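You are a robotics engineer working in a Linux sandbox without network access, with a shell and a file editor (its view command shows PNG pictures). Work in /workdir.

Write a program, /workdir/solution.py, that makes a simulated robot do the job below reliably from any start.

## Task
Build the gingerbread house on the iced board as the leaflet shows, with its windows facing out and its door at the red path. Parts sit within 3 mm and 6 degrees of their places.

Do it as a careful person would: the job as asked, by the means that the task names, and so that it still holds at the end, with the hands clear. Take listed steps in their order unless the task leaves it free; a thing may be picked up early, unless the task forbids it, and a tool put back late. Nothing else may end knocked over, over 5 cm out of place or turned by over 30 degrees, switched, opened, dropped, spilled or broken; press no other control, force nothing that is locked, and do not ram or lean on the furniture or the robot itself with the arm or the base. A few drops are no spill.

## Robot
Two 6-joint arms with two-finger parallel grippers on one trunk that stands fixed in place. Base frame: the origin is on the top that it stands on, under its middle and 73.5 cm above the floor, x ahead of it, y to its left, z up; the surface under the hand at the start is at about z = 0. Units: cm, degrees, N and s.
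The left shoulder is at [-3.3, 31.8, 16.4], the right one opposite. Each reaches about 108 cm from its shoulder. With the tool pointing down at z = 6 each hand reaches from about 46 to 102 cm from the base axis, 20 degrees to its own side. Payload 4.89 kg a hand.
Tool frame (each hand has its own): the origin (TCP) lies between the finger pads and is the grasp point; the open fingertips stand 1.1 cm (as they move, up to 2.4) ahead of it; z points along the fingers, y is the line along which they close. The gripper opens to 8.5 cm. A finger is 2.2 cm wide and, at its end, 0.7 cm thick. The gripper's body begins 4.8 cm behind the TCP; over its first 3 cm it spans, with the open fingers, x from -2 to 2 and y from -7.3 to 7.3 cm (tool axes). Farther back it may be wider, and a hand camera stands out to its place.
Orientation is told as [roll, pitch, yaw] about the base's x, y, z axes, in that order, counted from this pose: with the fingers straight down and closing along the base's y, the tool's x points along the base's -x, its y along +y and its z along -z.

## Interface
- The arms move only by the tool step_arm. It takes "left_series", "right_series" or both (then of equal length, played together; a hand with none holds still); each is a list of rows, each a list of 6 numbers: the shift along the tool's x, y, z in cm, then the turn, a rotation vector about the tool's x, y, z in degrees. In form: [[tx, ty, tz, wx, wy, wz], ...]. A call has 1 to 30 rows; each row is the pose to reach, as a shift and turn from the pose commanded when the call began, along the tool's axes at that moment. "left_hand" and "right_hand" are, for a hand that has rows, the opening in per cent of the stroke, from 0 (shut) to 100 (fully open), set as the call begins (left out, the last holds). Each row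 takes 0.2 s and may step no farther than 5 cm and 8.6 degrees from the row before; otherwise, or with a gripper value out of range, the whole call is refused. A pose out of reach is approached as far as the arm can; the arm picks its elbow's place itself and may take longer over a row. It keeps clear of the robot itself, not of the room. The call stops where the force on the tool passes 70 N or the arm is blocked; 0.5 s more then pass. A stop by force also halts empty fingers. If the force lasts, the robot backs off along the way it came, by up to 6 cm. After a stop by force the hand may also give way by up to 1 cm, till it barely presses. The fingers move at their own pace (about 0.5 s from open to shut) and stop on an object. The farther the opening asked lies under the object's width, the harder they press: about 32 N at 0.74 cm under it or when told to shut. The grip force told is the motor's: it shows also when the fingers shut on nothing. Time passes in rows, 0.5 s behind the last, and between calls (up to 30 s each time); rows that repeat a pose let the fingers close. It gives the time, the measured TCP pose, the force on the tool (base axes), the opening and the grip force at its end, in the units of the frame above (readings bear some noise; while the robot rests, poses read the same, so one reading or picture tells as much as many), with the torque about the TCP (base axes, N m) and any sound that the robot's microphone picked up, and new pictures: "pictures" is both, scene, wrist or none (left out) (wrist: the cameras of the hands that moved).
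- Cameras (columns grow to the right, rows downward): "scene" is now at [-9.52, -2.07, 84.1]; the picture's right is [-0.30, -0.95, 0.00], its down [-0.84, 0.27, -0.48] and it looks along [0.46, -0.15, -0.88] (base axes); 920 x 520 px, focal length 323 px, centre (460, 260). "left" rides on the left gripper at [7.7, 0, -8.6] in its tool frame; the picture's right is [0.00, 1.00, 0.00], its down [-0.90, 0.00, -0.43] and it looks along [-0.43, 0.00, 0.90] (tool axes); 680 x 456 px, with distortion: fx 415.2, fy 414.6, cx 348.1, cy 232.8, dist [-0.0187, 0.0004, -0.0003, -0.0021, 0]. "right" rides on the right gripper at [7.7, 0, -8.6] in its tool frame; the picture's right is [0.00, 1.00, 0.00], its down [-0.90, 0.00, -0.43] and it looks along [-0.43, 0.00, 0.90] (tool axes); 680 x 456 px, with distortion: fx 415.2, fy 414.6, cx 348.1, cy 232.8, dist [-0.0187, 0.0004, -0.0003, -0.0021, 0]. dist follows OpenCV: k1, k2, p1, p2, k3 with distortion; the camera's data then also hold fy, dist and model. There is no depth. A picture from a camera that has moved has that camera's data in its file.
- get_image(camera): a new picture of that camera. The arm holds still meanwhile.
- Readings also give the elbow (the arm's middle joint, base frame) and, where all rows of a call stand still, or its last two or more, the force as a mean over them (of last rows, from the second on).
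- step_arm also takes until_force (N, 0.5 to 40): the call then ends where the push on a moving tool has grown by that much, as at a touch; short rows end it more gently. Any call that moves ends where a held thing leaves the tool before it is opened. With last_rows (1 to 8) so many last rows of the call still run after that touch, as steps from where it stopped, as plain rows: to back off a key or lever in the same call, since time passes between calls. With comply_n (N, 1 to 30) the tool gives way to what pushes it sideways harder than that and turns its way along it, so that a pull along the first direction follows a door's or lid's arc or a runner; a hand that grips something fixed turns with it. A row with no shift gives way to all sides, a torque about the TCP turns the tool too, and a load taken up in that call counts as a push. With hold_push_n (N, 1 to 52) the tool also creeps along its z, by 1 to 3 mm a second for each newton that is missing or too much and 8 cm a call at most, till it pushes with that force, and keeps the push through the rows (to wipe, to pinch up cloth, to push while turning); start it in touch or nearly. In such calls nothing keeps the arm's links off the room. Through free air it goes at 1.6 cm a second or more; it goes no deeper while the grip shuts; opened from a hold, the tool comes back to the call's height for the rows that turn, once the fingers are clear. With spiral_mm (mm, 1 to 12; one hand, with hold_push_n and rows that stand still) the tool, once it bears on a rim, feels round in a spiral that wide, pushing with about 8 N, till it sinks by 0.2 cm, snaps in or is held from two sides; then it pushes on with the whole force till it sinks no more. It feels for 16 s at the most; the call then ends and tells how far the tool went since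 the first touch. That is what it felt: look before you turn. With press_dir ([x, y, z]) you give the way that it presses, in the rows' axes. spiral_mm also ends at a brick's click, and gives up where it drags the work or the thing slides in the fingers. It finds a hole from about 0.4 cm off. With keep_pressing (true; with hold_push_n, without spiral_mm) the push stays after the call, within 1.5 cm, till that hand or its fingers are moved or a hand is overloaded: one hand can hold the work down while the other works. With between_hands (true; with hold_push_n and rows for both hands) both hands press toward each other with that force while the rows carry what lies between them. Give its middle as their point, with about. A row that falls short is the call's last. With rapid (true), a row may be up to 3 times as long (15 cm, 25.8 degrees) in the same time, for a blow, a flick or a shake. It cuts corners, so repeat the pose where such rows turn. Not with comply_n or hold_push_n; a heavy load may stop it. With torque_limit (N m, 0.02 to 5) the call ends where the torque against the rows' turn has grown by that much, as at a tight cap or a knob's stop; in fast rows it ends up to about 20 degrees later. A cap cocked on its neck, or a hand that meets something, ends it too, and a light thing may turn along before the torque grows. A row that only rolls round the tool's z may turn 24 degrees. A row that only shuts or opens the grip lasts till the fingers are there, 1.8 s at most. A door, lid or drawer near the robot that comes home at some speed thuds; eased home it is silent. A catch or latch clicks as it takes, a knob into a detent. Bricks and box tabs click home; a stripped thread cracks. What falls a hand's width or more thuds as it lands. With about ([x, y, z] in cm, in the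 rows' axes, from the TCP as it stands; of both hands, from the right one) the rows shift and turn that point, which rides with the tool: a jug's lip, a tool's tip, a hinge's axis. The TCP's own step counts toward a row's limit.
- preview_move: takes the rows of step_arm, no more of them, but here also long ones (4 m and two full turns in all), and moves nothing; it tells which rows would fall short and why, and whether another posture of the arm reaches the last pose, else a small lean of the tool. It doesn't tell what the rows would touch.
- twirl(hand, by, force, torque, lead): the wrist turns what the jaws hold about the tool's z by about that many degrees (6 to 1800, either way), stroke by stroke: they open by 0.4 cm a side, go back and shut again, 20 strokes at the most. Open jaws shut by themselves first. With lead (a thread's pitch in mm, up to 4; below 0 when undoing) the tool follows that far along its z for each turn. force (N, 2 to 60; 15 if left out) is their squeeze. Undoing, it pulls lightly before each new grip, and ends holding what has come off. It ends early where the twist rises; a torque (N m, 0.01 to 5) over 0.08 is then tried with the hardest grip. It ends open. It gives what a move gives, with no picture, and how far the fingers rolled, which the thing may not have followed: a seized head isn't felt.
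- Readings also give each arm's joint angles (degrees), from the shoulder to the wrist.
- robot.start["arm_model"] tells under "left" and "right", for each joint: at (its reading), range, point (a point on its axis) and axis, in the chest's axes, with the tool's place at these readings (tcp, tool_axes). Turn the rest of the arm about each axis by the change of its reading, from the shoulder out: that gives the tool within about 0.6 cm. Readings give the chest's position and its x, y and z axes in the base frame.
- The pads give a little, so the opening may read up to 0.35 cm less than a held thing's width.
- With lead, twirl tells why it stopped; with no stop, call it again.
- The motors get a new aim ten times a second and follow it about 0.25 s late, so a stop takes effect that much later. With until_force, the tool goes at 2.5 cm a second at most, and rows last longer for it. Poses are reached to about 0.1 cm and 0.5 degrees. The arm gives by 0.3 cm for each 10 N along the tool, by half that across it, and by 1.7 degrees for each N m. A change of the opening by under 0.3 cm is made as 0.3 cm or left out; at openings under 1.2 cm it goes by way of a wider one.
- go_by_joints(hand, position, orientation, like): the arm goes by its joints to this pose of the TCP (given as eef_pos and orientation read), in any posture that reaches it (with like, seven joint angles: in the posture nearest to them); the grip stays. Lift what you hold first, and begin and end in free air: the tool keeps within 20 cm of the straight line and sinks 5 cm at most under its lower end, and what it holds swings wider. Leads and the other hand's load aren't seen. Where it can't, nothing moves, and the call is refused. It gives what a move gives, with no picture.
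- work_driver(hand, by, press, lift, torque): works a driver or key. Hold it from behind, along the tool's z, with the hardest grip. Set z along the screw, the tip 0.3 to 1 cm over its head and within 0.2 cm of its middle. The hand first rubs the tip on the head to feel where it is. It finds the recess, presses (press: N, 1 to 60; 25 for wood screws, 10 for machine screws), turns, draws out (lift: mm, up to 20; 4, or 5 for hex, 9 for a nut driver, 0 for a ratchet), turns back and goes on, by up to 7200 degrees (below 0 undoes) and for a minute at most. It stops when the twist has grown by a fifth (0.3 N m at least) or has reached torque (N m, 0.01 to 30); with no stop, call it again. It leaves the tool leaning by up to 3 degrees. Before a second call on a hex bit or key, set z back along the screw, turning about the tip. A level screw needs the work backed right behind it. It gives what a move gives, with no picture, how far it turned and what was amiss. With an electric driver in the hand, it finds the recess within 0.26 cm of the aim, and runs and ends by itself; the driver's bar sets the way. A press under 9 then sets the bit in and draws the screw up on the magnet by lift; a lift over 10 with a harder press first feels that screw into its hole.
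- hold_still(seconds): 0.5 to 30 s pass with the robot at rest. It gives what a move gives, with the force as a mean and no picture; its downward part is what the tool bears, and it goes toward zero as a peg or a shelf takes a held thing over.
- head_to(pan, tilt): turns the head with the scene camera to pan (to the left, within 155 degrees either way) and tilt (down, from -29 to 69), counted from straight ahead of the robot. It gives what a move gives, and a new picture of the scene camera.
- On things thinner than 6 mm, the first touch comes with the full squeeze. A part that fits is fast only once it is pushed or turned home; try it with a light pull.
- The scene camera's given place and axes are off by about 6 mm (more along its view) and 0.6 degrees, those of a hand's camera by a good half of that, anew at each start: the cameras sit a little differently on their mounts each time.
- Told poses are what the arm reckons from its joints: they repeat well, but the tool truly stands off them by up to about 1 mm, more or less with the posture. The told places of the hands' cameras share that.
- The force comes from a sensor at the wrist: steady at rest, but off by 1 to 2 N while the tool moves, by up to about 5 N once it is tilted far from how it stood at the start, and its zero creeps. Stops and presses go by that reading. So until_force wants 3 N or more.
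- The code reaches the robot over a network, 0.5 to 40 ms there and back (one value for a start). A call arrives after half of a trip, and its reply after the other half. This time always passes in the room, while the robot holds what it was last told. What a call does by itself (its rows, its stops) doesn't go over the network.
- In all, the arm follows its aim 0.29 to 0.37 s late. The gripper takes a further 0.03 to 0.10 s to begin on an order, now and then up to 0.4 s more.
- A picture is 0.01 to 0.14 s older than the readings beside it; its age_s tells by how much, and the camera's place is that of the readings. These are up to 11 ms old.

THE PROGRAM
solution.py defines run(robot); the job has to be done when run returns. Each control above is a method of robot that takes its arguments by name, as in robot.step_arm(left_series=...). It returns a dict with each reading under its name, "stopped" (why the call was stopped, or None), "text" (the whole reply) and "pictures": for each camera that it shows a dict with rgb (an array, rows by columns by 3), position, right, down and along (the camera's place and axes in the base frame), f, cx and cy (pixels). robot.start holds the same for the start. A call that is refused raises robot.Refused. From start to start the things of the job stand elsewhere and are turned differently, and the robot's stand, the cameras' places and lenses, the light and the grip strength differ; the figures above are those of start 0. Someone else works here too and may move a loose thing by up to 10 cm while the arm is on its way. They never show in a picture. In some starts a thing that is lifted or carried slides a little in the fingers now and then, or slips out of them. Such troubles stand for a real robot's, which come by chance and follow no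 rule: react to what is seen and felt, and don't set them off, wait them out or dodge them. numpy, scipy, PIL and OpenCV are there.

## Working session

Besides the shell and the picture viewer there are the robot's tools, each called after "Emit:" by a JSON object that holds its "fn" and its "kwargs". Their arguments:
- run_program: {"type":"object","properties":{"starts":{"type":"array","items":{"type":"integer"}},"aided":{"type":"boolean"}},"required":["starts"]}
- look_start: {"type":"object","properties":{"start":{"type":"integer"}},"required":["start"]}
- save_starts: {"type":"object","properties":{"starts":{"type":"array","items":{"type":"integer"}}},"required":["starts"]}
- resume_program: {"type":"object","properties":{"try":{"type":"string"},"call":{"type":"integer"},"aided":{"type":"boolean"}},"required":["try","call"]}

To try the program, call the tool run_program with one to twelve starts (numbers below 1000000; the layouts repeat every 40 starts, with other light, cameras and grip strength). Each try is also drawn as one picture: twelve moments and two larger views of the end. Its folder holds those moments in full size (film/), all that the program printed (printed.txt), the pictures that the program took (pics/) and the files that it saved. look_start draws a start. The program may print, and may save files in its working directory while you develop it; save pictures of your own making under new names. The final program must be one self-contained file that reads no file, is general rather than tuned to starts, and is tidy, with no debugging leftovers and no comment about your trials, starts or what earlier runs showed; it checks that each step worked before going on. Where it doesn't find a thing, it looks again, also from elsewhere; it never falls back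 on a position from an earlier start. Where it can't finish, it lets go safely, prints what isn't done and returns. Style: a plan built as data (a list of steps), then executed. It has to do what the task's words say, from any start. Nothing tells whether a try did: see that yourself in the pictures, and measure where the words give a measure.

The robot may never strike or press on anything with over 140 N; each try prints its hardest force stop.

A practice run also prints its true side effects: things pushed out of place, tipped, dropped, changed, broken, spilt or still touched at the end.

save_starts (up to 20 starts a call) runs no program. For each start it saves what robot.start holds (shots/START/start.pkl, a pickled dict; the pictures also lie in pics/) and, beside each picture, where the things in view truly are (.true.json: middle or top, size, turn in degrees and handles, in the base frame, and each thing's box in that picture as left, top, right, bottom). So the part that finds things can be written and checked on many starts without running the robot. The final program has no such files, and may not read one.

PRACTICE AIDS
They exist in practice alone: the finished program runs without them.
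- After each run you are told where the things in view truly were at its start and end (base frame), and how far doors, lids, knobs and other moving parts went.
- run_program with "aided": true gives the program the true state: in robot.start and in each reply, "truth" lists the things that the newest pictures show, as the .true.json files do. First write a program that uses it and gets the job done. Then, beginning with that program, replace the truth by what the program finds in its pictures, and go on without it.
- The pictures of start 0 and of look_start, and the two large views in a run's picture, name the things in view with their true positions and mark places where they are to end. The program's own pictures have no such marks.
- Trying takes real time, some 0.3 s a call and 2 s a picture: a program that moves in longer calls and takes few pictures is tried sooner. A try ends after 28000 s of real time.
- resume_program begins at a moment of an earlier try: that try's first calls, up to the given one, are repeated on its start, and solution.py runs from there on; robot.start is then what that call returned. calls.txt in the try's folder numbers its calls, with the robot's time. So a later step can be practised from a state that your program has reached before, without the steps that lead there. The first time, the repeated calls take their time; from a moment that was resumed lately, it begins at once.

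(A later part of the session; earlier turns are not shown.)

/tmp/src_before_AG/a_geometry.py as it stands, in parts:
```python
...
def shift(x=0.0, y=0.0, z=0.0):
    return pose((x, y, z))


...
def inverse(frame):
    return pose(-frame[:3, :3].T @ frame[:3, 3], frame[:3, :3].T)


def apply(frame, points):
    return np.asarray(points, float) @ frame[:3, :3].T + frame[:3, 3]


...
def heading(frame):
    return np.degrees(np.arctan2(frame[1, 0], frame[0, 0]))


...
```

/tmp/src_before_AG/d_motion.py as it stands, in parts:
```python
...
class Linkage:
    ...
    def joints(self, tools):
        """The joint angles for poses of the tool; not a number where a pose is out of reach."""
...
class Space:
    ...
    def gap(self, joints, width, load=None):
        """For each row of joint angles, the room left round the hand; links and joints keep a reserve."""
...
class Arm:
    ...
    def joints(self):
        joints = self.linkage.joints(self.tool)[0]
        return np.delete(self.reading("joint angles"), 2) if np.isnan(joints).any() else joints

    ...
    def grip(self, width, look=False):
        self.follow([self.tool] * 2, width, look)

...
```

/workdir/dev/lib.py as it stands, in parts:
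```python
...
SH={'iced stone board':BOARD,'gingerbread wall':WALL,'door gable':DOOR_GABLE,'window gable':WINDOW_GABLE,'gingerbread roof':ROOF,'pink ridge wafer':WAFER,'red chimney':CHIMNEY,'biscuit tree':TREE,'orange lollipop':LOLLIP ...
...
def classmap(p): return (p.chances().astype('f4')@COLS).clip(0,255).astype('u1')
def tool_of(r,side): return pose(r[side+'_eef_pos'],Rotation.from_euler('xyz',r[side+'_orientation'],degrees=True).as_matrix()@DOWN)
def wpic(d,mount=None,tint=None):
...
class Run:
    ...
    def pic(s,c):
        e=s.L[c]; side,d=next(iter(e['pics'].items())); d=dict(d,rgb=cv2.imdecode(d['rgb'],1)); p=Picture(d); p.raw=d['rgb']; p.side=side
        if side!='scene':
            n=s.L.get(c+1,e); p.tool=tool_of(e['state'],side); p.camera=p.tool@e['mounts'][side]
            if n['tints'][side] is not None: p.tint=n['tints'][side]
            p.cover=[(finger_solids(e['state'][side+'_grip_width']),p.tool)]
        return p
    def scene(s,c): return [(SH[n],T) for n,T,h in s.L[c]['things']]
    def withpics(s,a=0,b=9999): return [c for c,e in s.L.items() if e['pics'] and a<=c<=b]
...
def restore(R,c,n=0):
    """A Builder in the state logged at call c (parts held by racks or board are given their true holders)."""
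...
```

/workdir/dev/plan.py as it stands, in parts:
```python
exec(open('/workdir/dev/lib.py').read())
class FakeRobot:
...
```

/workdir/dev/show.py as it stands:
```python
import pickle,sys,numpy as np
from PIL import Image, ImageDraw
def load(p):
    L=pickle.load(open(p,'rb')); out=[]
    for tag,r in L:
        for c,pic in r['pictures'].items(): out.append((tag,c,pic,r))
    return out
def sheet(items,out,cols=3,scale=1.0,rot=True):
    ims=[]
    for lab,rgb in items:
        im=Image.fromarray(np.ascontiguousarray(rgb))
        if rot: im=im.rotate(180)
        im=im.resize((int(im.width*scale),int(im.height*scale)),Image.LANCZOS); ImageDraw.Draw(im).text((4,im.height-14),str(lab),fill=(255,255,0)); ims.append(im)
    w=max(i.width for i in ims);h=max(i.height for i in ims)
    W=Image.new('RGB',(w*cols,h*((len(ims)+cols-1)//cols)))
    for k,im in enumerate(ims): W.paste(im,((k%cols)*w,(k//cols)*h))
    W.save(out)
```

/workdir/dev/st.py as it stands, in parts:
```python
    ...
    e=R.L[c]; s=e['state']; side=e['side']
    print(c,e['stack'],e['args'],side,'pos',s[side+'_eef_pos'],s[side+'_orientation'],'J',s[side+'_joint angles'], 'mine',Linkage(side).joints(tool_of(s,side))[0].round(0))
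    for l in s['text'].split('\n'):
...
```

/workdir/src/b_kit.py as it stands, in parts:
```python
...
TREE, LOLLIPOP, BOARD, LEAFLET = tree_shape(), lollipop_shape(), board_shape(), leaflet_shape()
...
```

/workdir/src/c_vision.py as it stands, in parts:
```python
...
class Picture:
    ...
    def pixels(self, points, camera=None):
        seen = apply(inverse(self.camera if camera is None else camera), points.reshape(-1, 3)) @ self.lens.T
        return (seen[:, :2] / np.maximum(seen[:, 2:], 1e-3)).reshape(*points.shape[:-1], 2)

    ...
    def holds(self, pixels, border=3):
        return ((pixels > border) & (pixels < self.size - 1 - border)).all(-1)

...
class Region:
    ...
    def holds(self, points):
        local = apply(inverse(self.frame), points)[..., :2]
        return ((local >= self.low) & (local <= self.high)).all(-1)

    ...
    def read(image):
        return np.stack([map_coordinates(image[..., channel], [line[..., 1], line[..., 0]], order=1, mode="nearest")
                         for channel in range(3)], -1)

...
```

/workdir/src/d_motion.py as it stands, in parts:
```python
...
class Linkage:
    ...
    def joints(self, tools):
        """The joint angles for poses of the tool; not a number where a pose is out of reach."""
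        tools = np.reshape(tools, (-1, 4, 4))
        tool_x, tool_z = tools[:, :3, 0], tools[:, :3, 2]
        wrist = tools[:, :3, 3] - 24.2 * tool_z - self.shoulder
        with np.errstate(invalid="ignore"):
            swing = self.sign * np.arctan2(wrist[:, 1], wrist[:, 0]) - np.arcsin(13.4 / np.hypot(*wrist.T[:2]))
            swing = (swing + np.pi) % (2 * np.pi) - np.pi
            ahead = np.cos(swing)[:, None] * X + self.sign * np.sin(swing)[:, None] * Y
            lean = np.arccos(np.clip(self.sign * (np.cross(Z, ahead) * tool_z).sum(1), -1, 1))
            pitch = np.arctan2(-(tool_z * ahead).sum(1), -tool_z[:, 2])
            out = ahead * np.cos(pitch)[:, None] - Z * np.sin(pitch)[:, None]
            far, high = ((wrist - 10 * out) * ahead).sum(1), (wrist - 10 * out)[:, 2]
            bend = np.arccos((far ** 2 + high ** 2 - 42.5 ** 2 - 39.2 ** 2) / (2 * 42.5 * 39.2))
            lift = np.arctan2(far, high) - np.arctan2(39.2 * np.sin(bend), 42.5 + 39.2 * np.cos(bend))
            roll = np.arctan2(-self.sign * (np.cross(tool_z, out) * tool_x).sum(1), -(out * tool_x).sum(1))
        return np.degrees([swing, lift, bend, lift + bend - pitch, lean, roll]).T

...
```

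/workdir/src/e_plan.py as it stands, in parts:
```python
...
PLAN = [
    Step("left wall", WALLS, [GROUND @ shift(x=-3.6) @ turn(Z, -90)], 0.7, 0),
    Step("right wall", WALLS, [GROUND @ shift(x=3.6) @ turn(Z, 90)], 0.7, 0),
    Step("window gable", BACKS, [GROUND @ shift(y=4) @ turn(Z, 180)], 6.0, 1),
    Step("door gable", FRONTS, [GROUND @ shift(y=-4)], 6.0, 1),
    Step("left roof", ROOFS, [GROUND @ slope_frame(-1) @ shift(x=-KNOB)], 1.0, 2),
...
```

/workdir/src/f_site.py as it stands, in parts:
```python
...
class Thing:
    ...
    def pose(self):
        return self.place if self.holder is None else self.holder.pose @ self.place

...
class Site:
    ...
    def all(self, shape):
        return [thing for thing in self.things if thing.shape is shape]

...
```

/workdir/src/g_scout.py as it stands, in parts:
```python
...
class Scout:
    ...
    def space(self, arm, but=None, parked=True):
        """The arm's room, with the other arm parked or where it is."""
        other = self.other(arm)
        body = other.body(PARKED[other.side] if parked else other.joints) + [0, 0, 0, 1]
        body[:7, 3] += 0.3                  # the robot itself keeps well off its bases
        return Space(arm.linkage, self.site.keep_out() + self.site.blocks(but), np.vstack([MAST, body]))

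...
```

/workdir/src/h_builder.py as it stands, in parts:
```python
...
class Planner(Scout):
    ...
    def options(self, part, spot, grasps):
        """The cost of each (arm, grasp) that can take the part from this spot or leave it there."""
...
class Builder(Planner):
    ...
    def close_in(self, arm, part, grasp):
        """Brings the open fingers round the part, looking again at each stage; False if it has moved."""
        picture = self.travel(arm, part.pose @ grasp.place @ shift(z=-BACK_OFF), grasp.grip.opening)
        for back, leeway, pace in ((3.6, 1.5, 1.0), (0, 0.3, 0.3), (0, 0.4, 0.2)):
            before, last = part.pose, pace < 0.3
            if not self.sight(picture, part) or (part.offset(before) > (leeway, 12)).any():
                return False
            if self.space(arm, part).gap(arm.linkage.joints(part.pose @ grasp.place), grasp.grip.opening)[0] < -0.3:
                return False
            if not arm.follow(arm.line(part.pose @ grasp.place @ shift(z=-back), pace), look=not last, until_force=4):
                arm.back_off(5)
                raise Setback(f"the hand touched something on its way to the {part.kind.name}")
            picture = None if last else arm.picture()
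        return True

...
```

Emit:
{"fn": "run_program", "kwargs": {"starts": [35,37,38,29,33,32,45,52], "aided": true}}

```text
start 35: the program ran to its end; ended at 821 s after 292 calls; force stops 0; side effects: none; picture: runs/047_start35/film.png
truly, at the start (base frame, cm): iced stone board middle [38.2, -9.7, 1.1], turned -91.0 degrees; gingerbread wall middle [28.5, 11.5, 3.4], turned -90.0 degrees; gingerbread wall middle [34.5, 11.5, 3.4], turned -90.0 degrees; door gable middle [40.5, 11.5, 5.9], turned -90.0 degrees; window gable middle [46.5, 11.5, 6.6], turned -90.0 degrees; gingerbread roof middle [28.2, -35.9, 1.1], turned 2.0 degrees; gingerbread roof middle [39.8, -29.3, 1.1], turned 79.0 degrees; pink ridge wafer middle [16.1, -14.9, 0.8], turned 155.0 degrees; red chimney middle [36.8, -37.9, 1.5], turned -3.0 degrees; biscuit tree middle [48.5, -35.5, 3.7], turned -90.0 degrees; biscuit tree middle [48.5, -28.7, 3.7], turned -90.0 degrees; gingerbread leaflet middle [61.5, -11.3, 13.3], turned -91.0 degrees; black round brush middle [43.0, 31.0, 6.9], turned -90.0 degrees; pink round brush middle [43.0, 36.0, 6.9], turned -90.0 degrees
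truly, at the end (base frame, cm): iced stone board middle [38.2, -9.7, 1.1], turned -91.0 degrees; gingerbread wall middle [38.2, -6.0, 4.4], turned 179.0 degrees; gingerbread wall middle [38.1, -13.2, 4.4], turned -1.0 degrees; door gable middle [34.1, -9.5, 6.9], turned -91.0 degrees; window gable middle [42.2, -9.7, 7.6], turned 89.0 degrees; gingerbread roof middle [38.1, -13.7, 8.9], turned -91.0 degrees; gingerbread roof middle [38.3, -5.5, 8.9], turned 89.0 degrees; pink ridge wafer middle [38.2, -9.6, 11.7], turned 89.0 degrees; red chimney middle [42.3, -9.6, 13.9], turned -91.0 degrees; biscuit tree middle [41.0, -18.7, 4.7], turned -91.0 degrees; biscuit tree middle [33.9, -0.6, 4.7], turned -91.0 degrees; orange lollipop middle [32.2, -18.0, 4.1], turned -143.0 degrees; black round brush middle [43.0, 31.0, 6.9], turned -90.0 degrees; pink round brush middle [43.0, 36.0, 6.9], turned -90.0 degrees; red paint pot middle [33.0, 36.5, 1.2], turned -90.0 degrees
VERDICT OK
calls 292 clock 820.5 cpu 84

start 37: the program ran to its end; ended at 878 s after 299 calls; force stops 0; side effects: none; picture: runs/047_start37/film.png
truly, at the start (base frame, cm): iced stone board middle [34.6, -11.4, 1.1], turned -94.0 degrees; gingerbread wall middle [23.5, 11.5, 3.4], turned -90.0 degrees; gingerbread wall middle [29.5, 11.5, 3.4], turned -90.0 degrees; door gable middle [35.5, 11.5, 5.9], turned -90.0 degrees; window gable middle [41.5, 11.5, 6.6], turned -90.0 degrees; gingerbread roof middle [12.2, -24.7, 1.1], turned 140.0 degrees; gingerbread roof middle [30.7, -33.8, 1.1], turned 169.0 degrees; pink ridge wafer middle [15.0, 0.5, 0.8], turned -114.0 degrees; biscuit tree middle [43.5, -35.5, 3.7], turned -90.0 degrees; biscuit tree middle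 [43.5, -28.7, 3.7], turned -90.0 degrees; orange lollipop middle [52.5, -38.2, 1.2], turned 52.0 degrees; gingerbread leaflet middle [57.4, -8.9, 13.3], turned -92.0 degrees
truly, at the end (base frame, cm): iced stone board middle [34.6, -11.4, 1.1], turned -94.0 degrees; gingerbread wall middle [34.8, -7.8, 4.4], turned 177.0 degrees; gingerbread wall middle [34.3, -15.0, 4.4], turned -3.0 degrees; door gable middle [30.5, -11.1, 6.9], turned -94.0 degrees; window gable middle [38.6, -11.6, 7.6], turned 86.0 degrees; gingerbread roof middle [34.8, -7.2, 8.9], turned 86.0 degrees; gingerbread roof middle [34.3, -15.5, 8.9], turned -94.0 degrees; pink ridge wafer middle [34.6, -11.3, 11.7], turned -94.0 degrees; red chimney middle [38.6, -11.6, 13.9], turned 86.0 degrees; biscuit tree middle [37.0, -20.5, 4.7], turned -94.0 degrees; biscuit tree middle [30.7, -2.1, 4.7], turned -94.0 degrees; orange lollipop middle [28.3, -19.5, 4.1], turned -148.0 degrees; black round brush middle [38.0, 31.0, 6.9], turned -90.0 degrees; pink round brush middle [38.0, 36.0, 6.9], turned -90.0 degrees
VERDICT OK
calls 299 clock 878.1 cpu 81

start 38: the program ran to its end; ended at 956 s after 335 calls; force stops 0; side effects: none; picture: runs/047_start38/film.png
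truly, at the start (base frame, cm): iced stone board middle [36.1, -10.2, 1.1], turned -90.0 degrees; gingerbread wall middle [23.5, 11.5, 3.4], turned -90.0 degrees; gingerbread wall middle [29.5, 11.5, 3.4], turned -90.0 degrees; door gable middle [35.5, 11.5, 5.9], turned -90.0 degrees; window gable middle [41.5, 11.5, 6.6], turned -90.0 degrees; gingerbread roof middle [23.4, -34.6, 1.1], turned 180.0 degrees; gingerbread roof middle [34.4, -40.6, 1.1], turned 155.0 degrees; pink ridge wafer middle [15.8, -10.6, 0.8], turned -164.0 degrees; red chimney middle [12.1, -27.6, 1.5], turned -93.0 degrees; biscuit tree middle [43.5, -35.5, 3.7], turned -90.0 degrees; biscuit tree middle [43.5, -28.7, 3.7], turned -90.0 degrees; orange lollipop middle [34.0, -27.6, 1.2], turned 17.0 degrees; gingerbread leaflet middle [56.4, -5.2, 13.3], turned -90.0 degrees; black round brush middle [38.0, 31.0, 6.9], turned -90.0 degrees
truly, at the end (base frame, cm): iced stone board middle [36.1, -10.2, 1.1], turned -90.0 degrees; gingerbread wall middle [36.0, -6.6, 4.4], turned -180.0 degrees; gingerbread wall middle [36.1, -13.7, 4.4], turned 0.0 degrees; door gable middle [32.0, -10.2, 6.9], turned -90.0 degrees; window gable middle [40.1, -10.1, 7.6], turned 90.0 degrees; gingerbread roof middle [36.1, -14.3, 8.9], turned -90.0 degrees; gingerbread roof middle [36.0, -6.0, 8.9], turned 90.0 degrees; pink ridge wafer middle [36.1, -10.2, 11.7], turned 90.0 degrees; red chimney middle [40.1, -10.2, 13.9], turned 91.0 degrees; biscuit tree middle [39.1, -19.1, 4.7], turned -90.0 degrees; biscuit tree middle [31.5, -1.2, 4.7], turned -90.0 degrees; orange lollipop middle [30.5, -18.7, 4.1], turned -146.0 degrees; black round brush middle [38.0, 31.0, 6.9], turned -90.0 degrees;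 pink round brush middle [38.0, 36.0, 6.9], turned -90.0 degrees
right wall: the wall slipped out of the fingers.
VERDICT OK
calls 335 clock 955.8 cpu 89

start 29: the program ran to its end; ended at 1478 s after 557 calls; force stops 0; side effects: none; picture: runs/047_start29/film.png
truly, at the start (base frame, cm): iced stone board middle [40.0, -36.0, 1.1], turned -90.0 degrees; gingerbread wall middle [28.5, -13.5, 3.4], turned -90.0 degrees; gingerbread wall middle [34.5, -13.5, 3.4], turned -90.0 degrees; door gable middle [40.5, -13.5, 5.9], turned -90.0 degrees; window gable middle [46.5, -13.5, 6.6], turned -90.0 degrees; gingerbread roof middle [13.1, -56.3, 1.1], turned 56.0 degrees; gingerbread roof middle [30.4, -62.0, 1.1], turned 160.0 degrees; red chimney middle [19.6, -30.1, 1.5], turned -173.0 degrees; biscuit tree middle [48.5, -60.5, 3.7], turned -90.0 degrees; biscuit tree middle [48.5, -53.7, 3.7], turned -90.0 degrees; orange lollipop middle [44.3, -65.7, 1.2], turned 31.0 degrees; black round brush middle [43.0, 6.0, 6.9], turned -90.0 degrees; pink round brush middle [43.0, 11.0, 6.9], turned -90.0 degrees; paint set leaflet middle [62.9, 30.0, 13.3], turned -90.0 degrees; red paint pot middle [33.0, 11.5, 1.2], turned -90.0 degrees; gingerbread leaflet middle [62.8, -34.8, 13.3], turned -89.0 degrees
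truly, at the end (base frame, cm): iced stone board middle [40.0, -36.0, 1.1], turned -90.0 degrees; gingerbread wall middle [40.0, -32.4, 4.4], turned -180.0 degrees; gingerbread wall middle [40.0, -39.6, 4.4], turned 0.0 degrees; door gable middle [36.0, -36.0, 6.9], turned -90.0 degrees; window gable middle [44.0, -35.9, 7.6], turned 90.0 degrees; gingerbread roof middle [40.0, -40.1, 8.9], turned -90.0 degrees; gingerbread roof middle [40.0, -31.8, 8.9], turned 90.0 degrees; pink ridge wafer middle [40.0, -35.9, 11.7], turned 90.0 degrees; red chimney middle [44.0, -35.9, 13.9], turned 0.0 degrees; biscuit tree middle [43.1, -44.9, 4.7], turned -90.0 degrees; biscuit tree middle [35.6, -26.9, 4.7], turned -90.0 degrees; orange lollipop middle [34.2, -44.5, 4.1], turned -171.0 degrees; paint set leaflet middle [62.9, 30.0, 13.3], turned -90.0 degrees; pink round brush middle [43.0, 11.0, 6.9], turned -90.0 degrees; paint stand middle [38.2, 30.0, 1.5], turned -90.0 degrees; black round brush middle [43.0, 6.0, 6.9], turned -90.0 degrees
right roof: the roof has turned too far in the fingers.
right tree: the tree does not go in.
VERDICT OK
calls 557 clock 1478.2 cpu 121

start 33: the program ran to its end; ended at 1225 s after 415 calls; force stops 0; side effects: none; picture: runs/047_start33/film.png
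truly, at the start (base frame, cm): iced stone board middle [40.7, -19.7, 1.1], turned -91.0 degrees; gingerbread wall middle [28.5, 1.5, 3.4], turned -90.0 degrees; gingerbread wall middle [34.5, 1.5, 3.4], turned -90.0 degrees; door gable middle [40.5, 1.5, 5.9], turned -90.0 degrees; window gable middle [46.5, 1.5, 6.6], turned -90.0 degrees; gingerbread roof middle [36.3, -42.5, 1.1], turned -19.0 degrees; gingerbread roof middle [18.4, -20.6, 1.1], turned -49.0 degrees; pink ridge wafer middle [18.0, -33.3, 0.8], turned -93.0 degrees; red chimney middle [20.0, -0.9, 1.5], turned -85.0 degrees; biscuit tree middle [48.5, -45.5, 3.7], turned -90.0 degrees; biscuit tree middle [48.5, -38.7, 3.7], turned -90.0 degrees; orange lollipop middle [56.7, -49.9, 1.2], turned -142.0 degrees; gingerbread leaflet middle [63.1, -19.7, 13.3], turned -89.0 degrees; black round brush middle [43.0, 21.0, 6.9], turned -90.0 degrees; pink round brush middle [43.0, 26.0, 6.9], turned -90.0 degrees; red paint pot middle [33.0, 26.5, 1.2], turned -90.0 degrees
truly, at the end (base frame, cm): iced stone board middle [40.7, -19.7, 1.1], turned -91.0 degrees; gingerbread wall middle [40.8, -16.1, 4.4], turned 179.0 degrees; gingerbread wall middle [40.6, -23.3, 4.4], turned -1.0 degrees; door gable middle [36.7, -19.6, 6.9], turned -91.0 degrees; window gable middle [44.7, -19.8, 7.6], turned 89.0 degrees; gingerbread roof middle [40.7, -23.8, 8.9], turned -92.0 degrees; gingerbread roof middle [40.9, -15.6, 8.9], turned 88.0 degrees; pink ridge wafer middle [40.8, -19.7, 11.7], turned -92.0 degrees; red chimney middle [44.7, -19.9, 13.9], turned 89.0 degrees; biscuit tree middle [43.5, -28.7, 4.7], turned -91.0 degrees; biscuit tree middle [36.4, -10.6, 4.7], turned -91.0 degrees; orange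 lollipop middle [34.7, -28.1, 4.1], turned -141.0 degrees; pink round brush middle [43.0, 26.0, 6.9], turned -90.0 degrees; black round brush middle [43.0, 21.0, 6.9], turned -90.0 degrees; paint set leaflet middle [62.9, 45.0, 13.3], turned -90.0 degrees; red paint pot middle [33.0, 26.5, 1.2], turned -90.0 degrees
door gable: the right arm was stopped on its way.
left roof: the left arm was stopped on its way.
VERDICT OK
calls 415 clock 1225.2 cpu 102

start 32: the program ran to its end; ended at 1452 s after 459 calls; force stops 0; side effects: none; picture: runs/047_start32/film.png
truly, at the start (base frame, cm): iced stone board middle [37.2, -10.3, 1.1], turned -88.0 degrees; gingerbread wall middle [23.5, 11.5, 3.4], turned -90.0 degrees; gingerbread wall middle [29.5, 11.5, 3.4], turned -90.0 degrees; door gable middle [35.5, 11.5, 5.9], turned -90.0 degrees; window gable middle [41.5, 11.5, 6.6], turned -90.0 degrees; gingerbread roof middle [17.0, -24.3, 1.1], turned 94.0 degrees; gingerbread roof middle [32.1, -32.8, 1.1], turned -172.0 degrees; pink ridge wafer middle [21.3, -7.4, 0.8], turned 44.0 degrees; red chimney middle [12.6, -9.4, 1.5], turned 51.0 degrees; biscuit tree middle [43.5, -35.5, 3.7], turned -90.0 degrees; biscuit tree middle [43.5, -28.7, 3.7], turned -90.0 degrees; orange lollipop middle [40.7, -43.5, 1.2], turned -178.0 degrees; gingerbread leaflet middle [57.9, -11.0, 13.3], turned -90.0 degrees; black round brush middle [38.0, 31.0, 6.9], turned -90.0 degrees
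truly, at the end (base frame, cm): iced stone board middle [37.2, -10.3, 1.1], turned -88.0 degrees; gingerbread wall middle [37.0, -6.7, 4.4], turned -178.0 degrees; gingerbread wall middle [37.3, -13.9, 4.4], turned 2.0 degrees; door gable middle [33.1, -10.4, 6.9], turned -88.0 degrees; window gable middle [41.1, -10.1, 7.6], turned 92.0 degrees; gingerbread roof middle [37.0, -6.1, 8.9], turned 92.0 degrees; gingerbread roof middle [37.3, -14.3, 8.9], turned -88.0 degrees; pink ridge wafer middle [37.1, -10.2, 11.7], turned 92.0 degrees; red chimney middle [41.1, -10.0, 13.9], turned -88.0 degrees; biscuit tree middle [40.5, -19.2, 4.7], turned -87.0 degrees; biscuit tree middle [32.4, -1.4, 4.7], turned -87.0 degrees; orange lollipop middle [31.7, -19.0, 4.1], turned -93.0 degrees; black round brush middle [38.0, 31.0, 6.9], turned -90.0 degrees; pink round brush middle [38.0, 36.0, 6.9], turned -90.0 degrees
lollipop: the lollipop has turned too far in the fingers.
VERDICT OK
calls 459 clock 1451.7 cpu 180

start 45: the program ran to its end; ended at 1064 s after 333 calls; force stops 0; side effects: none; picture: runs/047_start45/film.png
truly, at the start (base frame, cm): iced stone board middle [35.4, -10.3, 1.1], turned -96.0 degrees; gingerbread wall middle [23.5, 11.5, 3.4], turned -90.0 degrees; gingerbread wall middle [29.5, 11.5, 3.4], turned -90.0 degrees; door gable middle [35.5, 11.5, 5.9], turned -90.0 degrees; window gable middle [41.5, 11.5, 6.6], turned -90.0 degrees; gingerbread roof middle [27.6, -35.1, 1.1], turned 80.0 degrees; gingerbread roof middle [11.4, -28.2, 1.1], turned -177.0 degrees; pink ridge wafer middle [10.9, -16.1, 0.8], turned -121.0 degrees; red chimney middle [38.5, -31.9, 1.5], turned 31.0 degrees; biscuit tree middle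 [43.5, -35.5, 3.7], turned -90.0 degrees; biscuit tree middle [43.5, -28.7, 3.7], turned -90.0 degrees; orange lollipop middle [55.0, -37.1, 1.2], turned -118.0 degrees; gingerbread leaflet middle [58.0, -11.9, 13.3], turned -91.0 degrees; black round brush middle [38.0, 31.0, 6.9], turned -90.0 degrees; pink round brush middle [38.0, 36.0, 6.9], turned -90.0 degrees
truly, at the end (base frame, cm): iced stone board middle [35.4, -10.3, 1.1], turned -96.0 degrees; gingerbread wall middle [35.7, -6.7, 4.4], turned 174.0 degrees; gingerbread wall middle [35.0, -13.9, 4.4], turned -6.0 degrees; door gable middle [31.4, -9.8, 6.9], turned -96.0 degrees; window gable middle [39.3, -10.8, 7.6], turned 84.0 degrees; gingerbread roof middle [35.9, -6.2, 8.9], turned 83.0 degrees; gingerbread roof middle [35.0, -14.4, 8.9], turned -97.0 degrees; pink ridge wafer middle [35.4, -10.3, 11.7], turned -97.0 degrees; red chimney middle [39.4, -10.8, 13.9], turned -96.0 degrees; biscuit tree middle [37.3, -19.5, 4.7], turned -96.0 degrees; biscuit tree middle [31.9, -0.8, 4.7], turned -96.0 degrees; orange lollipop middle [55.0, -37.1, 1.2], turned -118.0 degrees; black round brush middle [38.0, 31.0, 6.9], turned -90.0 degrees; pink round brush middle [38.0, 36.0, 6.9], turned -90.0 degrees
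lollipop: found no way to reach the lollipop.
lollipop: found no way to reach the lollipop.
lollipop: found no way to reach the lollipop.
lollipop: found no way to reach the lollipop.
lollipop: found no way to reach the lollipop.
lollipop: found no way to reach the lollipop.
lollipop: found no way to reach the lollipop.
lollipop: found no way to reach the lollipop.
lollipop: found no way to reach the lollipop.
lollipop: found no way to reach the lollipop.
lollipop: found no way to reach the lollipop.
Not done: lollipop.
VERDICT ['lollipop off 32.60 tilt 95 yaw 0']
calls 333 clock 1064.2 cpu 104

start 52: the program ran to its end; ended at 904 s after 320 calls; force stops 0; side effects: none; picture: runs/047_start52/film.png
truly, at the start (base frame, cm): iced stone board middle [40.6, -16.2, 1.1], turned -86.0 degrees; gingerbread wall middle [28.5, 6.5, 3.4], turned -90.0 degrees; gingerbread wall middle [34.5, 6.5, 3.4], turned -90.0 degrees; door gable middle [40.5, 6.5, 5.9], turned -90.0 degrees; window gable middle [46.5, 6.5, 6.6], turned -90.0 degrees; gingerbread roof middle [17.8, -19.2, 1.1], turned -173.0 degrees; gingerbread roof middle [36.3, -39.6, 1.1], turned -177.0 degrees; pink ridge wafer middle [10.1, 1.3, 0.8], turned -172.0 degrees; red chimney middle [24.9, -29.3, 1.5], turned -104.0 degrees; biscuit tree middle [48.5, -40.5, 3.7], turned -90.0 degrees; biscuit tree middle [48.5, -33.7, 3.7], turned -90.0 degrees; orange lollipop middle [43.6, -38.1, 1.1], turned 128.0 degrees; gingerbread leaflet middle [62.9, -16.0, 13.3], turned -90.0 degrees; black round brush middle [43.0, 26.0, 6.9], turned -90.0 degrees; pink round brush middle [43.0, 31.0, 6.9], turned -90.0 degrees
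truly, at the end (base frame, cm): iced stone board middle [40.6, -16.2, 1.1], turned -86.0 degrees; gingerbread wall middle [40.4, -12.6, 4.4], turned -176.0 degrees; gingerbread wall middle [40.9, -19.8, 4.4], turned 4.0 degrees; door gable middle [36.6, -16.5, 6.9], turned -86.0 degrees; window gable middle [44.6, -15.9, 7.6], turned 94.0 degrees; gingerbread roof middle [41.0, -20.3, 8.9], turned -86.0 degrees; gingerbread roof middle [40.3, -12.0, 8.9], turned 94.0 degrees; pink ridge wafer middle [40.6, -16.1, 11.7], turned -85.0 degrees; red chimney middle [44.7, -15.9, 13.9], turned 94.0 degrees; biscuit tree middle [44.4, -25.0, 4.7], turned -85.0 degrees; biscuit tree middle [35.6, -7.5, 4.7], turned -86.0 degrees; orange lollipop middle [35.5, -25.1, 4.1], turned 94.0 degrees; black round brush middle [43.0, 26.0, 6.9], turned -90.0 degrees; pink round brush middle [43.0, 31.0, 6.9], turned -90.0 degrees; red paint pot middle [33.0, 31.5, 1.2], turned -90.0 degrees
VERDICT OK
calls 320 clock 904.4 cpu 76
```

```bash
cd /workdir; grep -n -B6 -A2 "SETBACK" runs/047_start33/trace.txt | cut -c1-200 | head -40; python - <<'EOF'
exec(open('/workdir/dev/lib.py').read())
R=Run('047_start33')
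for c,e in R.L.items():
    s=e['state']
    if (s['stopped'] and 'until_force' not in e['args']) or 'out of reach' in s['text']:
        print(c,e['stack'],s['text'][:500].replace('\n',' | ')); p=R.L[c-1]['state']
        for side in ('left','right'): print(side,p[side+'_joint angles'],s[side+'_joint angles'],p[side+'_eef_pos'],s[side+'_eef_pos'])
EOF
```

```text
237-  [117 353s] take  -> True 
238-  [117 353s] deliver right gable gable<36.72,-19.56,1.40 h-91.1 t0.1>
239-    [117 353s] set_in right gable gable<36.72,-19.56,1.40 h-91.1 t0.1>
240-      [117 353s] hover right gable gable<36.72,-19.56,1.40 h-91.1 t0.1>
241-        [118 355s]   . right w 0.4 f 0.1 F [-0.1, -0.2, 0.1] z 19.54 stopped in row 6 (right hand): the held thing left the tool; the comma 
242-        [118 355s]   TRUE held off (tool) [ 7.94  0.55 10.09] yaw -90.0 tilt 11 vs <39.91,-10.43,11.37 h-90.4 t0.3>
243:      [118 355s] SETBACK in hover the right arm was stopped on its way
244-[118 355s] do door gable
245-  [118 355s] clear_hands 
--
353-  [170 520s] take  -> True 
354-  [170 520s] deliver left roof roof<40.81,-16.36,8.09 h88.8 t40.0>
355-    [170 520s] set_in left roof roof<40.81,-16.36,8.09 h88.8 t40.0>
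356-      [170 520s] hover left roof roof<40.81,-16.36,8.09 h88.8 t40.0>
357-        [171 521s]   . left w 1.41 f 0.0 F [-0.2, -0.1, 1.0] z 21.05 stopped in row 5 (left hand): the held thing left the tool; the comman 
358-        [171 521s]   TRUE held off (tool) [-0.15  0.85 17.89] yaw -48.0 tilt 0 vs <18.45,-20.59,17.90 h-49.0 t0.1>
359:      [171 521s] SETBACK in hover the left arm was stopped on its way
360-[171 521s] do left roof
361-  [171 521s] clear_hands 
118 ['do', 'deliver', 'set_in', 'hover'] clock: 354.7 | left_eef_pos: [42.91, 28.5, 43.43] | left_orientation: [-0.1, 0.1, -0.2] | left_contact_force: [-0.1, -0.3, 0.4] | left_moment: [0.04, -0.01, 0.01] | left_grip_width: 8.51 | left_finger_force: 0.0 | left_joint angles: [0.1, -14.9, 0.0, 89.8, 74.9, 89.9, -0.1] | left_elbow: [-4.88, 41.31, 57.49] | right_eef_pos: [39.94, -10.48, 19.54] | right_orientation: [-0.2, 0.1, -90.4] | right_contact_force: [-0.1, -0.2, 0.1] | right_moment: [0.0, 0.02, -0.01] | right_grip_width: 0.4 | right_finger_force: 0.1 | right_joint
left [0.1, -14.9, 0.0, 89.8, 74.9, 89.9, -0.1] [0.1, -14.9, 0.0, 89.8, 74.9, 89.9, -0.1] [42.91, 28.52, 43.43] [42.91, 28.5, 43.43]
right [37.6, 14.5, 0.0, 107.0, 121.0, 90.0, 127.4] [26.0, -2.4, 0.0, 115.1, 112.5, 89.8, 116.4] [40.49, 1.45, 12.74] [39.94, -10.48, 19.54]
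171 ['do', 'deliver', 'set_in', 'hover'] clock: 521.4 | left_eef_pos: [18.22, -20.38, 21.05] | left_orientation: [-0.3, 0.3, -138.8] | left_contact_force: [-0.2, -0.1, 1.0] | left_moment: [0.01, -0.01, -0.03] | left_grip_width: 1.41 | left_finger_force: 0.0 | left_joint angles: [66.8, 20.2, 0.0, 86.0, 105.8, 90.2, -72.0] | left_elbow: [11.06, 28.21, 56.32] | right_eef_pos: [-28.17, -68.72, 40.78] | right_orientation: [0.1, 0.1, -159.9] | right_contact_force: [-0.1, -0.9, 0.4] | right_moment: [0.13, 0.0, -0.01] | right_grip_width: 8.47 | right_finger_force: 0.1 | ri
left [66.8, 29.1, 0.0, 97.1, 125.6, 90.2, -72.0] [66.8, 20.2, 0.0, 86.0, 105.8, 90.2, -72.0] [18.22, -20.34, 6.16] [18.22, -20.38, 21.05]
right [-160.0, -10.0, 0.0, 90.1, 80.0, 89.9, -0.1] [-160.0, -10.0, 0.0, 90.1, 80.0, 89.9, -0.1] [-28.17, -68.73, 40.78] [-28.17, -68.72, 40.78]
```

```bash
cd /workdir; tail -22 runs/047_start45/trace.txt | cut -c1-180 | head -8; python - <<'EOF'
exec(open('/workdir/dev/lib.py').read())
R=Run('047_start45'); c=max(R.L)-6; b=restore(R,c); S=b.site
for t in S.things: print([k for k,v in SH.items() if v is t.shape][0], t.pose[:3,3], round(heading(t.pose)), t.pose[:3,2])
part=S.all(LOLLIPOP)[0]; st=PLAN[-1]
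o=b.options(part,part,st.kind.grasps+st.kind.rescues); print(len(o))
arm=b.arms[1]; sp=b.space(arm,part)
G=st.kind.grasps+st.kind.rescues
T=np.array([part.pose@g.place for g in G]); q=arm.linkage.joints(T)
g0=np.array([sp.gap(qq,g.grip.opening)[0] for qq,g in zip(q,G)]); q1=arm.linkage.joints(T@shift(z=-7.5)); g1=np.array([sp.gap(qq,g.grip.opening)[0] for qq,g in zip(q1,G)])
for i in np.argsort(-np.minimum(g0,g1))[:12]: print(i,G[i].grip.width,T[i][:3,2],T[i][:3,1],round(g0[i],2),round(g1[i],2))
EOF
```

```text
      [329 1050s] measure (   ) tree -> (<37.38,-19.44,1.33 h-96.7 t0.8> 0.77) 
      [329 1050s] measure () tree -> (<37.38,-19.45,1.34 h-96.7 t0.8> 0.86) 
      [329 1050s] measure () tree -> (<37.38,-19.43,1.32 h-96.7 t0.7> 0.67) 
      [329 1050s] measure () tree -> (<37.38,-19.44,1.33 h-96.7 t0.8> 0.00) 
      [329 1050s] measure () tree -> (<37.38,-19.44,1.32 h-96.6 t0.8> 0.79) 
    [329 1050s] sits (   ) tree -> True 
      [329 1050s] measure (   ) tree -> (<31.96,-0.78,1.43 h-97.2 t0.2> 0.72) 
      [329 1050s] measure () tree -> (<31.95,-0.78,1.43 h-97.2 t0.2> 0.63) 
plate rack [32.493 11.428 -0.049] -90 [-0.001  0.001  1.   ]
gingerbread wall [35.768 -6.745  1.389] 174 [-0.001  0.002  1.   ]
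gingerbread wall [ 34.992 -13.903   1.403] -6 [-0.001  0.002  1.   ]
door gable [31.403 -9.893  1.392] -96 [-0.001  0.002  1.   ]
window gable [ 39.357 -10.756   1.4  ] 84 [-0.001  0.002  1.   ]
iced stone board [ 35.381 -10.327  -0.004] -96 [-0.001  0.002  1.   ]
gingerbread leaflet [ 58.477 -11.574   0.003] -90 [ 0. -0.  1.]
tree rack [ 43.518 -35.494  -0.008] -90 [-0.002  0.001  1.   ]
biscuit tree [ 37.392 -19.595   1.417] -96 [-0.001  0.002  1.   ]
biscuit tree [31.877 -0.891  1.374] -96 [-0.001  0.002  1.   ]
orange lollipop [ 53.575 -36.453   1.053] -118 [-0.863  0.451  0.227]
gingerbread roof [35.737 -6.967  8.099] 84 [0.069 0.641 0.765]
gingerbread roof [ 35.011 -13.654   8.112] -96 [-0.07  -0.637  0.767]
red chimney [ 39.347 -10.733  12.45 ] -96 [-0.001  0.002  1.   ]
pink ridge wafer [ 35.372 -10.305  10.946] 84 [-0.001  0.002  1.   ]
0
24 2.2 [-0.276  0.144 -0.95 ] [ 0.822  0.548 -0.156] -0.26 0.27
78 2.2 [-0.276  0.144 -0.95 ] [ 0.822  0.548 -0.156] -0.26 0.27
56 2.2 [-0.276  0.144 -0.95 ] [-0.822 -0.548  0.156] -0.3 0.27
14 2.2 [-0.276  0.144 -0.95 ] [-0.822 -0.548  0.156] -0.3 0.27
145 0.44 [-0.201  0.105 -0.974] [-0.463 -0.887 -0.   ] -0.43 -0.04
140 0.44 [-0.201  0.105 -0.974] [ 0.463  0.887 -0.   ] -0.43 -0.04
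130 0.44 [-0.201  0.105 -0.974] [ 0.463  0.887 -0.   ] -0.54 -0.15
135 0.44 [-0.201  0.105 -0.974] [-0.463 -0.887 -0.   ] -0.54 -0.15
95 2.2 [ 0.484  0.146 -0.863] [-0.021  0.988  0.156] -0.62 1.0
72 2.2 [ 0.484  0.146 -0.863] [ 0.021 -0.988 -0.156] -0.62 1.0
43 2.2 [ 0.716 -0.374 -0.59 ] [-0.463 -0.887 -0.   ] -0.71 0.26
150 0.44 [-0.201  0.105 -0.974] [ 0.463  0.887 -0.   ] -0.71 0.07
```

View /workdir/runs/047_start45/film.png

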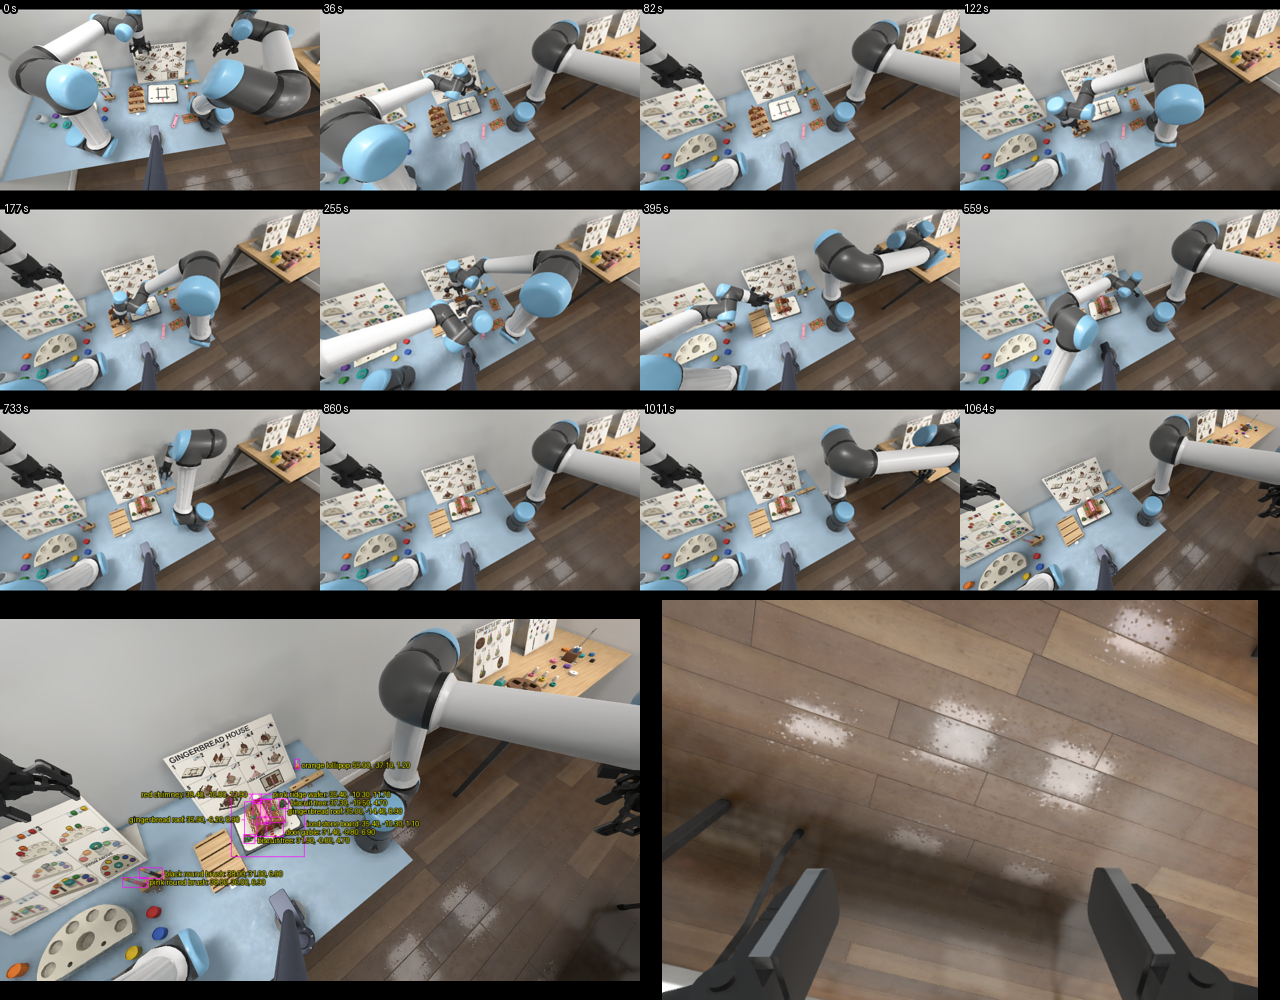

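```bash
cd /workdir; python - <<'EOF'
exec(open('/workdir/dev/lib.py').read())
R=Run('047_start45'); best=[]
for c in R.withpics():
    p=R.pic(c)
    if p.side=='scene': continue
    pts=np.array([[54,-36,1],[64,-33,1],[56,-33,14]]); px=p.pixels(pts); ahead=apply(inverse(p.camera),pts)[:,2]
    if p.holds(px).all() and (ahead>0).all(): best.append((p.camera[1,3],c))
best.sort(); print(best[:10])
ims=[]
for _,c in best[:4]:
    p=R.pic(c); im=p.raw.copy(); L=[T for s,T in R.scene(max(R.L)) if s is LEAFLET][0]
    for lo,hi,f in LEAFLET.blocks:
        cs=apply(L@f,list(product(*zip(lo,hi))))
        for i in range(8):
            for j in range(i):
                if bin(i^j).count('1')==1:
                    seg=np.linspace(cs[i],cs[j],30); ok=apply(inverse(p.camera),seg)[:,2]>3
                    for q in p.pixels(seg[ok]):
                        if abs(q).max()<2000: cv2.circle(im,tuple(np.rint(q).astype(int)),1,(255,0,255),-1)
    ims.append(im)
while len(ims)<4: ims.append(ims[0]*0)
Image.fromarray(np.vstack([np.hstack(ims[:2]),np.hstack(ims[2:])])).save('/tmp/a.png')
EOF
grep -n "lollipop" runs/047_start45/trace.txt | cut -c1-160 | head -8
```

```text
[(np.float64(-38.080760064521016), 250), (np.float64(-10.642744118150064), 78), (np.float64(-10.632744118150065), 87), (np.float64(-5.300502336208363), 238), (np.float64(-5.290502336208363), 245), (np.float64(-1.8983719866011572), 156), (np.float64(-0.977190329678562), 189), (np.float64(-0.977190329678562), 192), (np.float64(1.4605743067781614), 200), (np.float64(1.470574306778163), 198)]
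26:    [19 76s] measure () lollipop -> (<53.58,-36.38,1.10 h-115.1 t85.6> 0.88) 
558:[246 709s] do lollipop
560:  [246 709s] choose lollipop -> (Move(6.08 right lollipop <53.58,-36.38,1.09 h-114.8 t85.6> grasp2.2<0.34,1.71,-0.74 h127.5 t59.5> to lollipop<34.34,-30.04,
561:  [246 709s] take right lollipop grasp2.2<0.34,1.71,-0.74 h127.5 t59.5>
563:    [250 729s] sight  lollipop
564:      [250 729s] measure () lollipop -> (<53.59,-36.42,1.11 h-116.0 t85.3> 0.94) 
568:    [251 733s] sight  lollipop
569:      [251 733s] measure () lollipop -> (<53.59,-36.41,1.12 h-115.8 t84.3> 0.91) 
```

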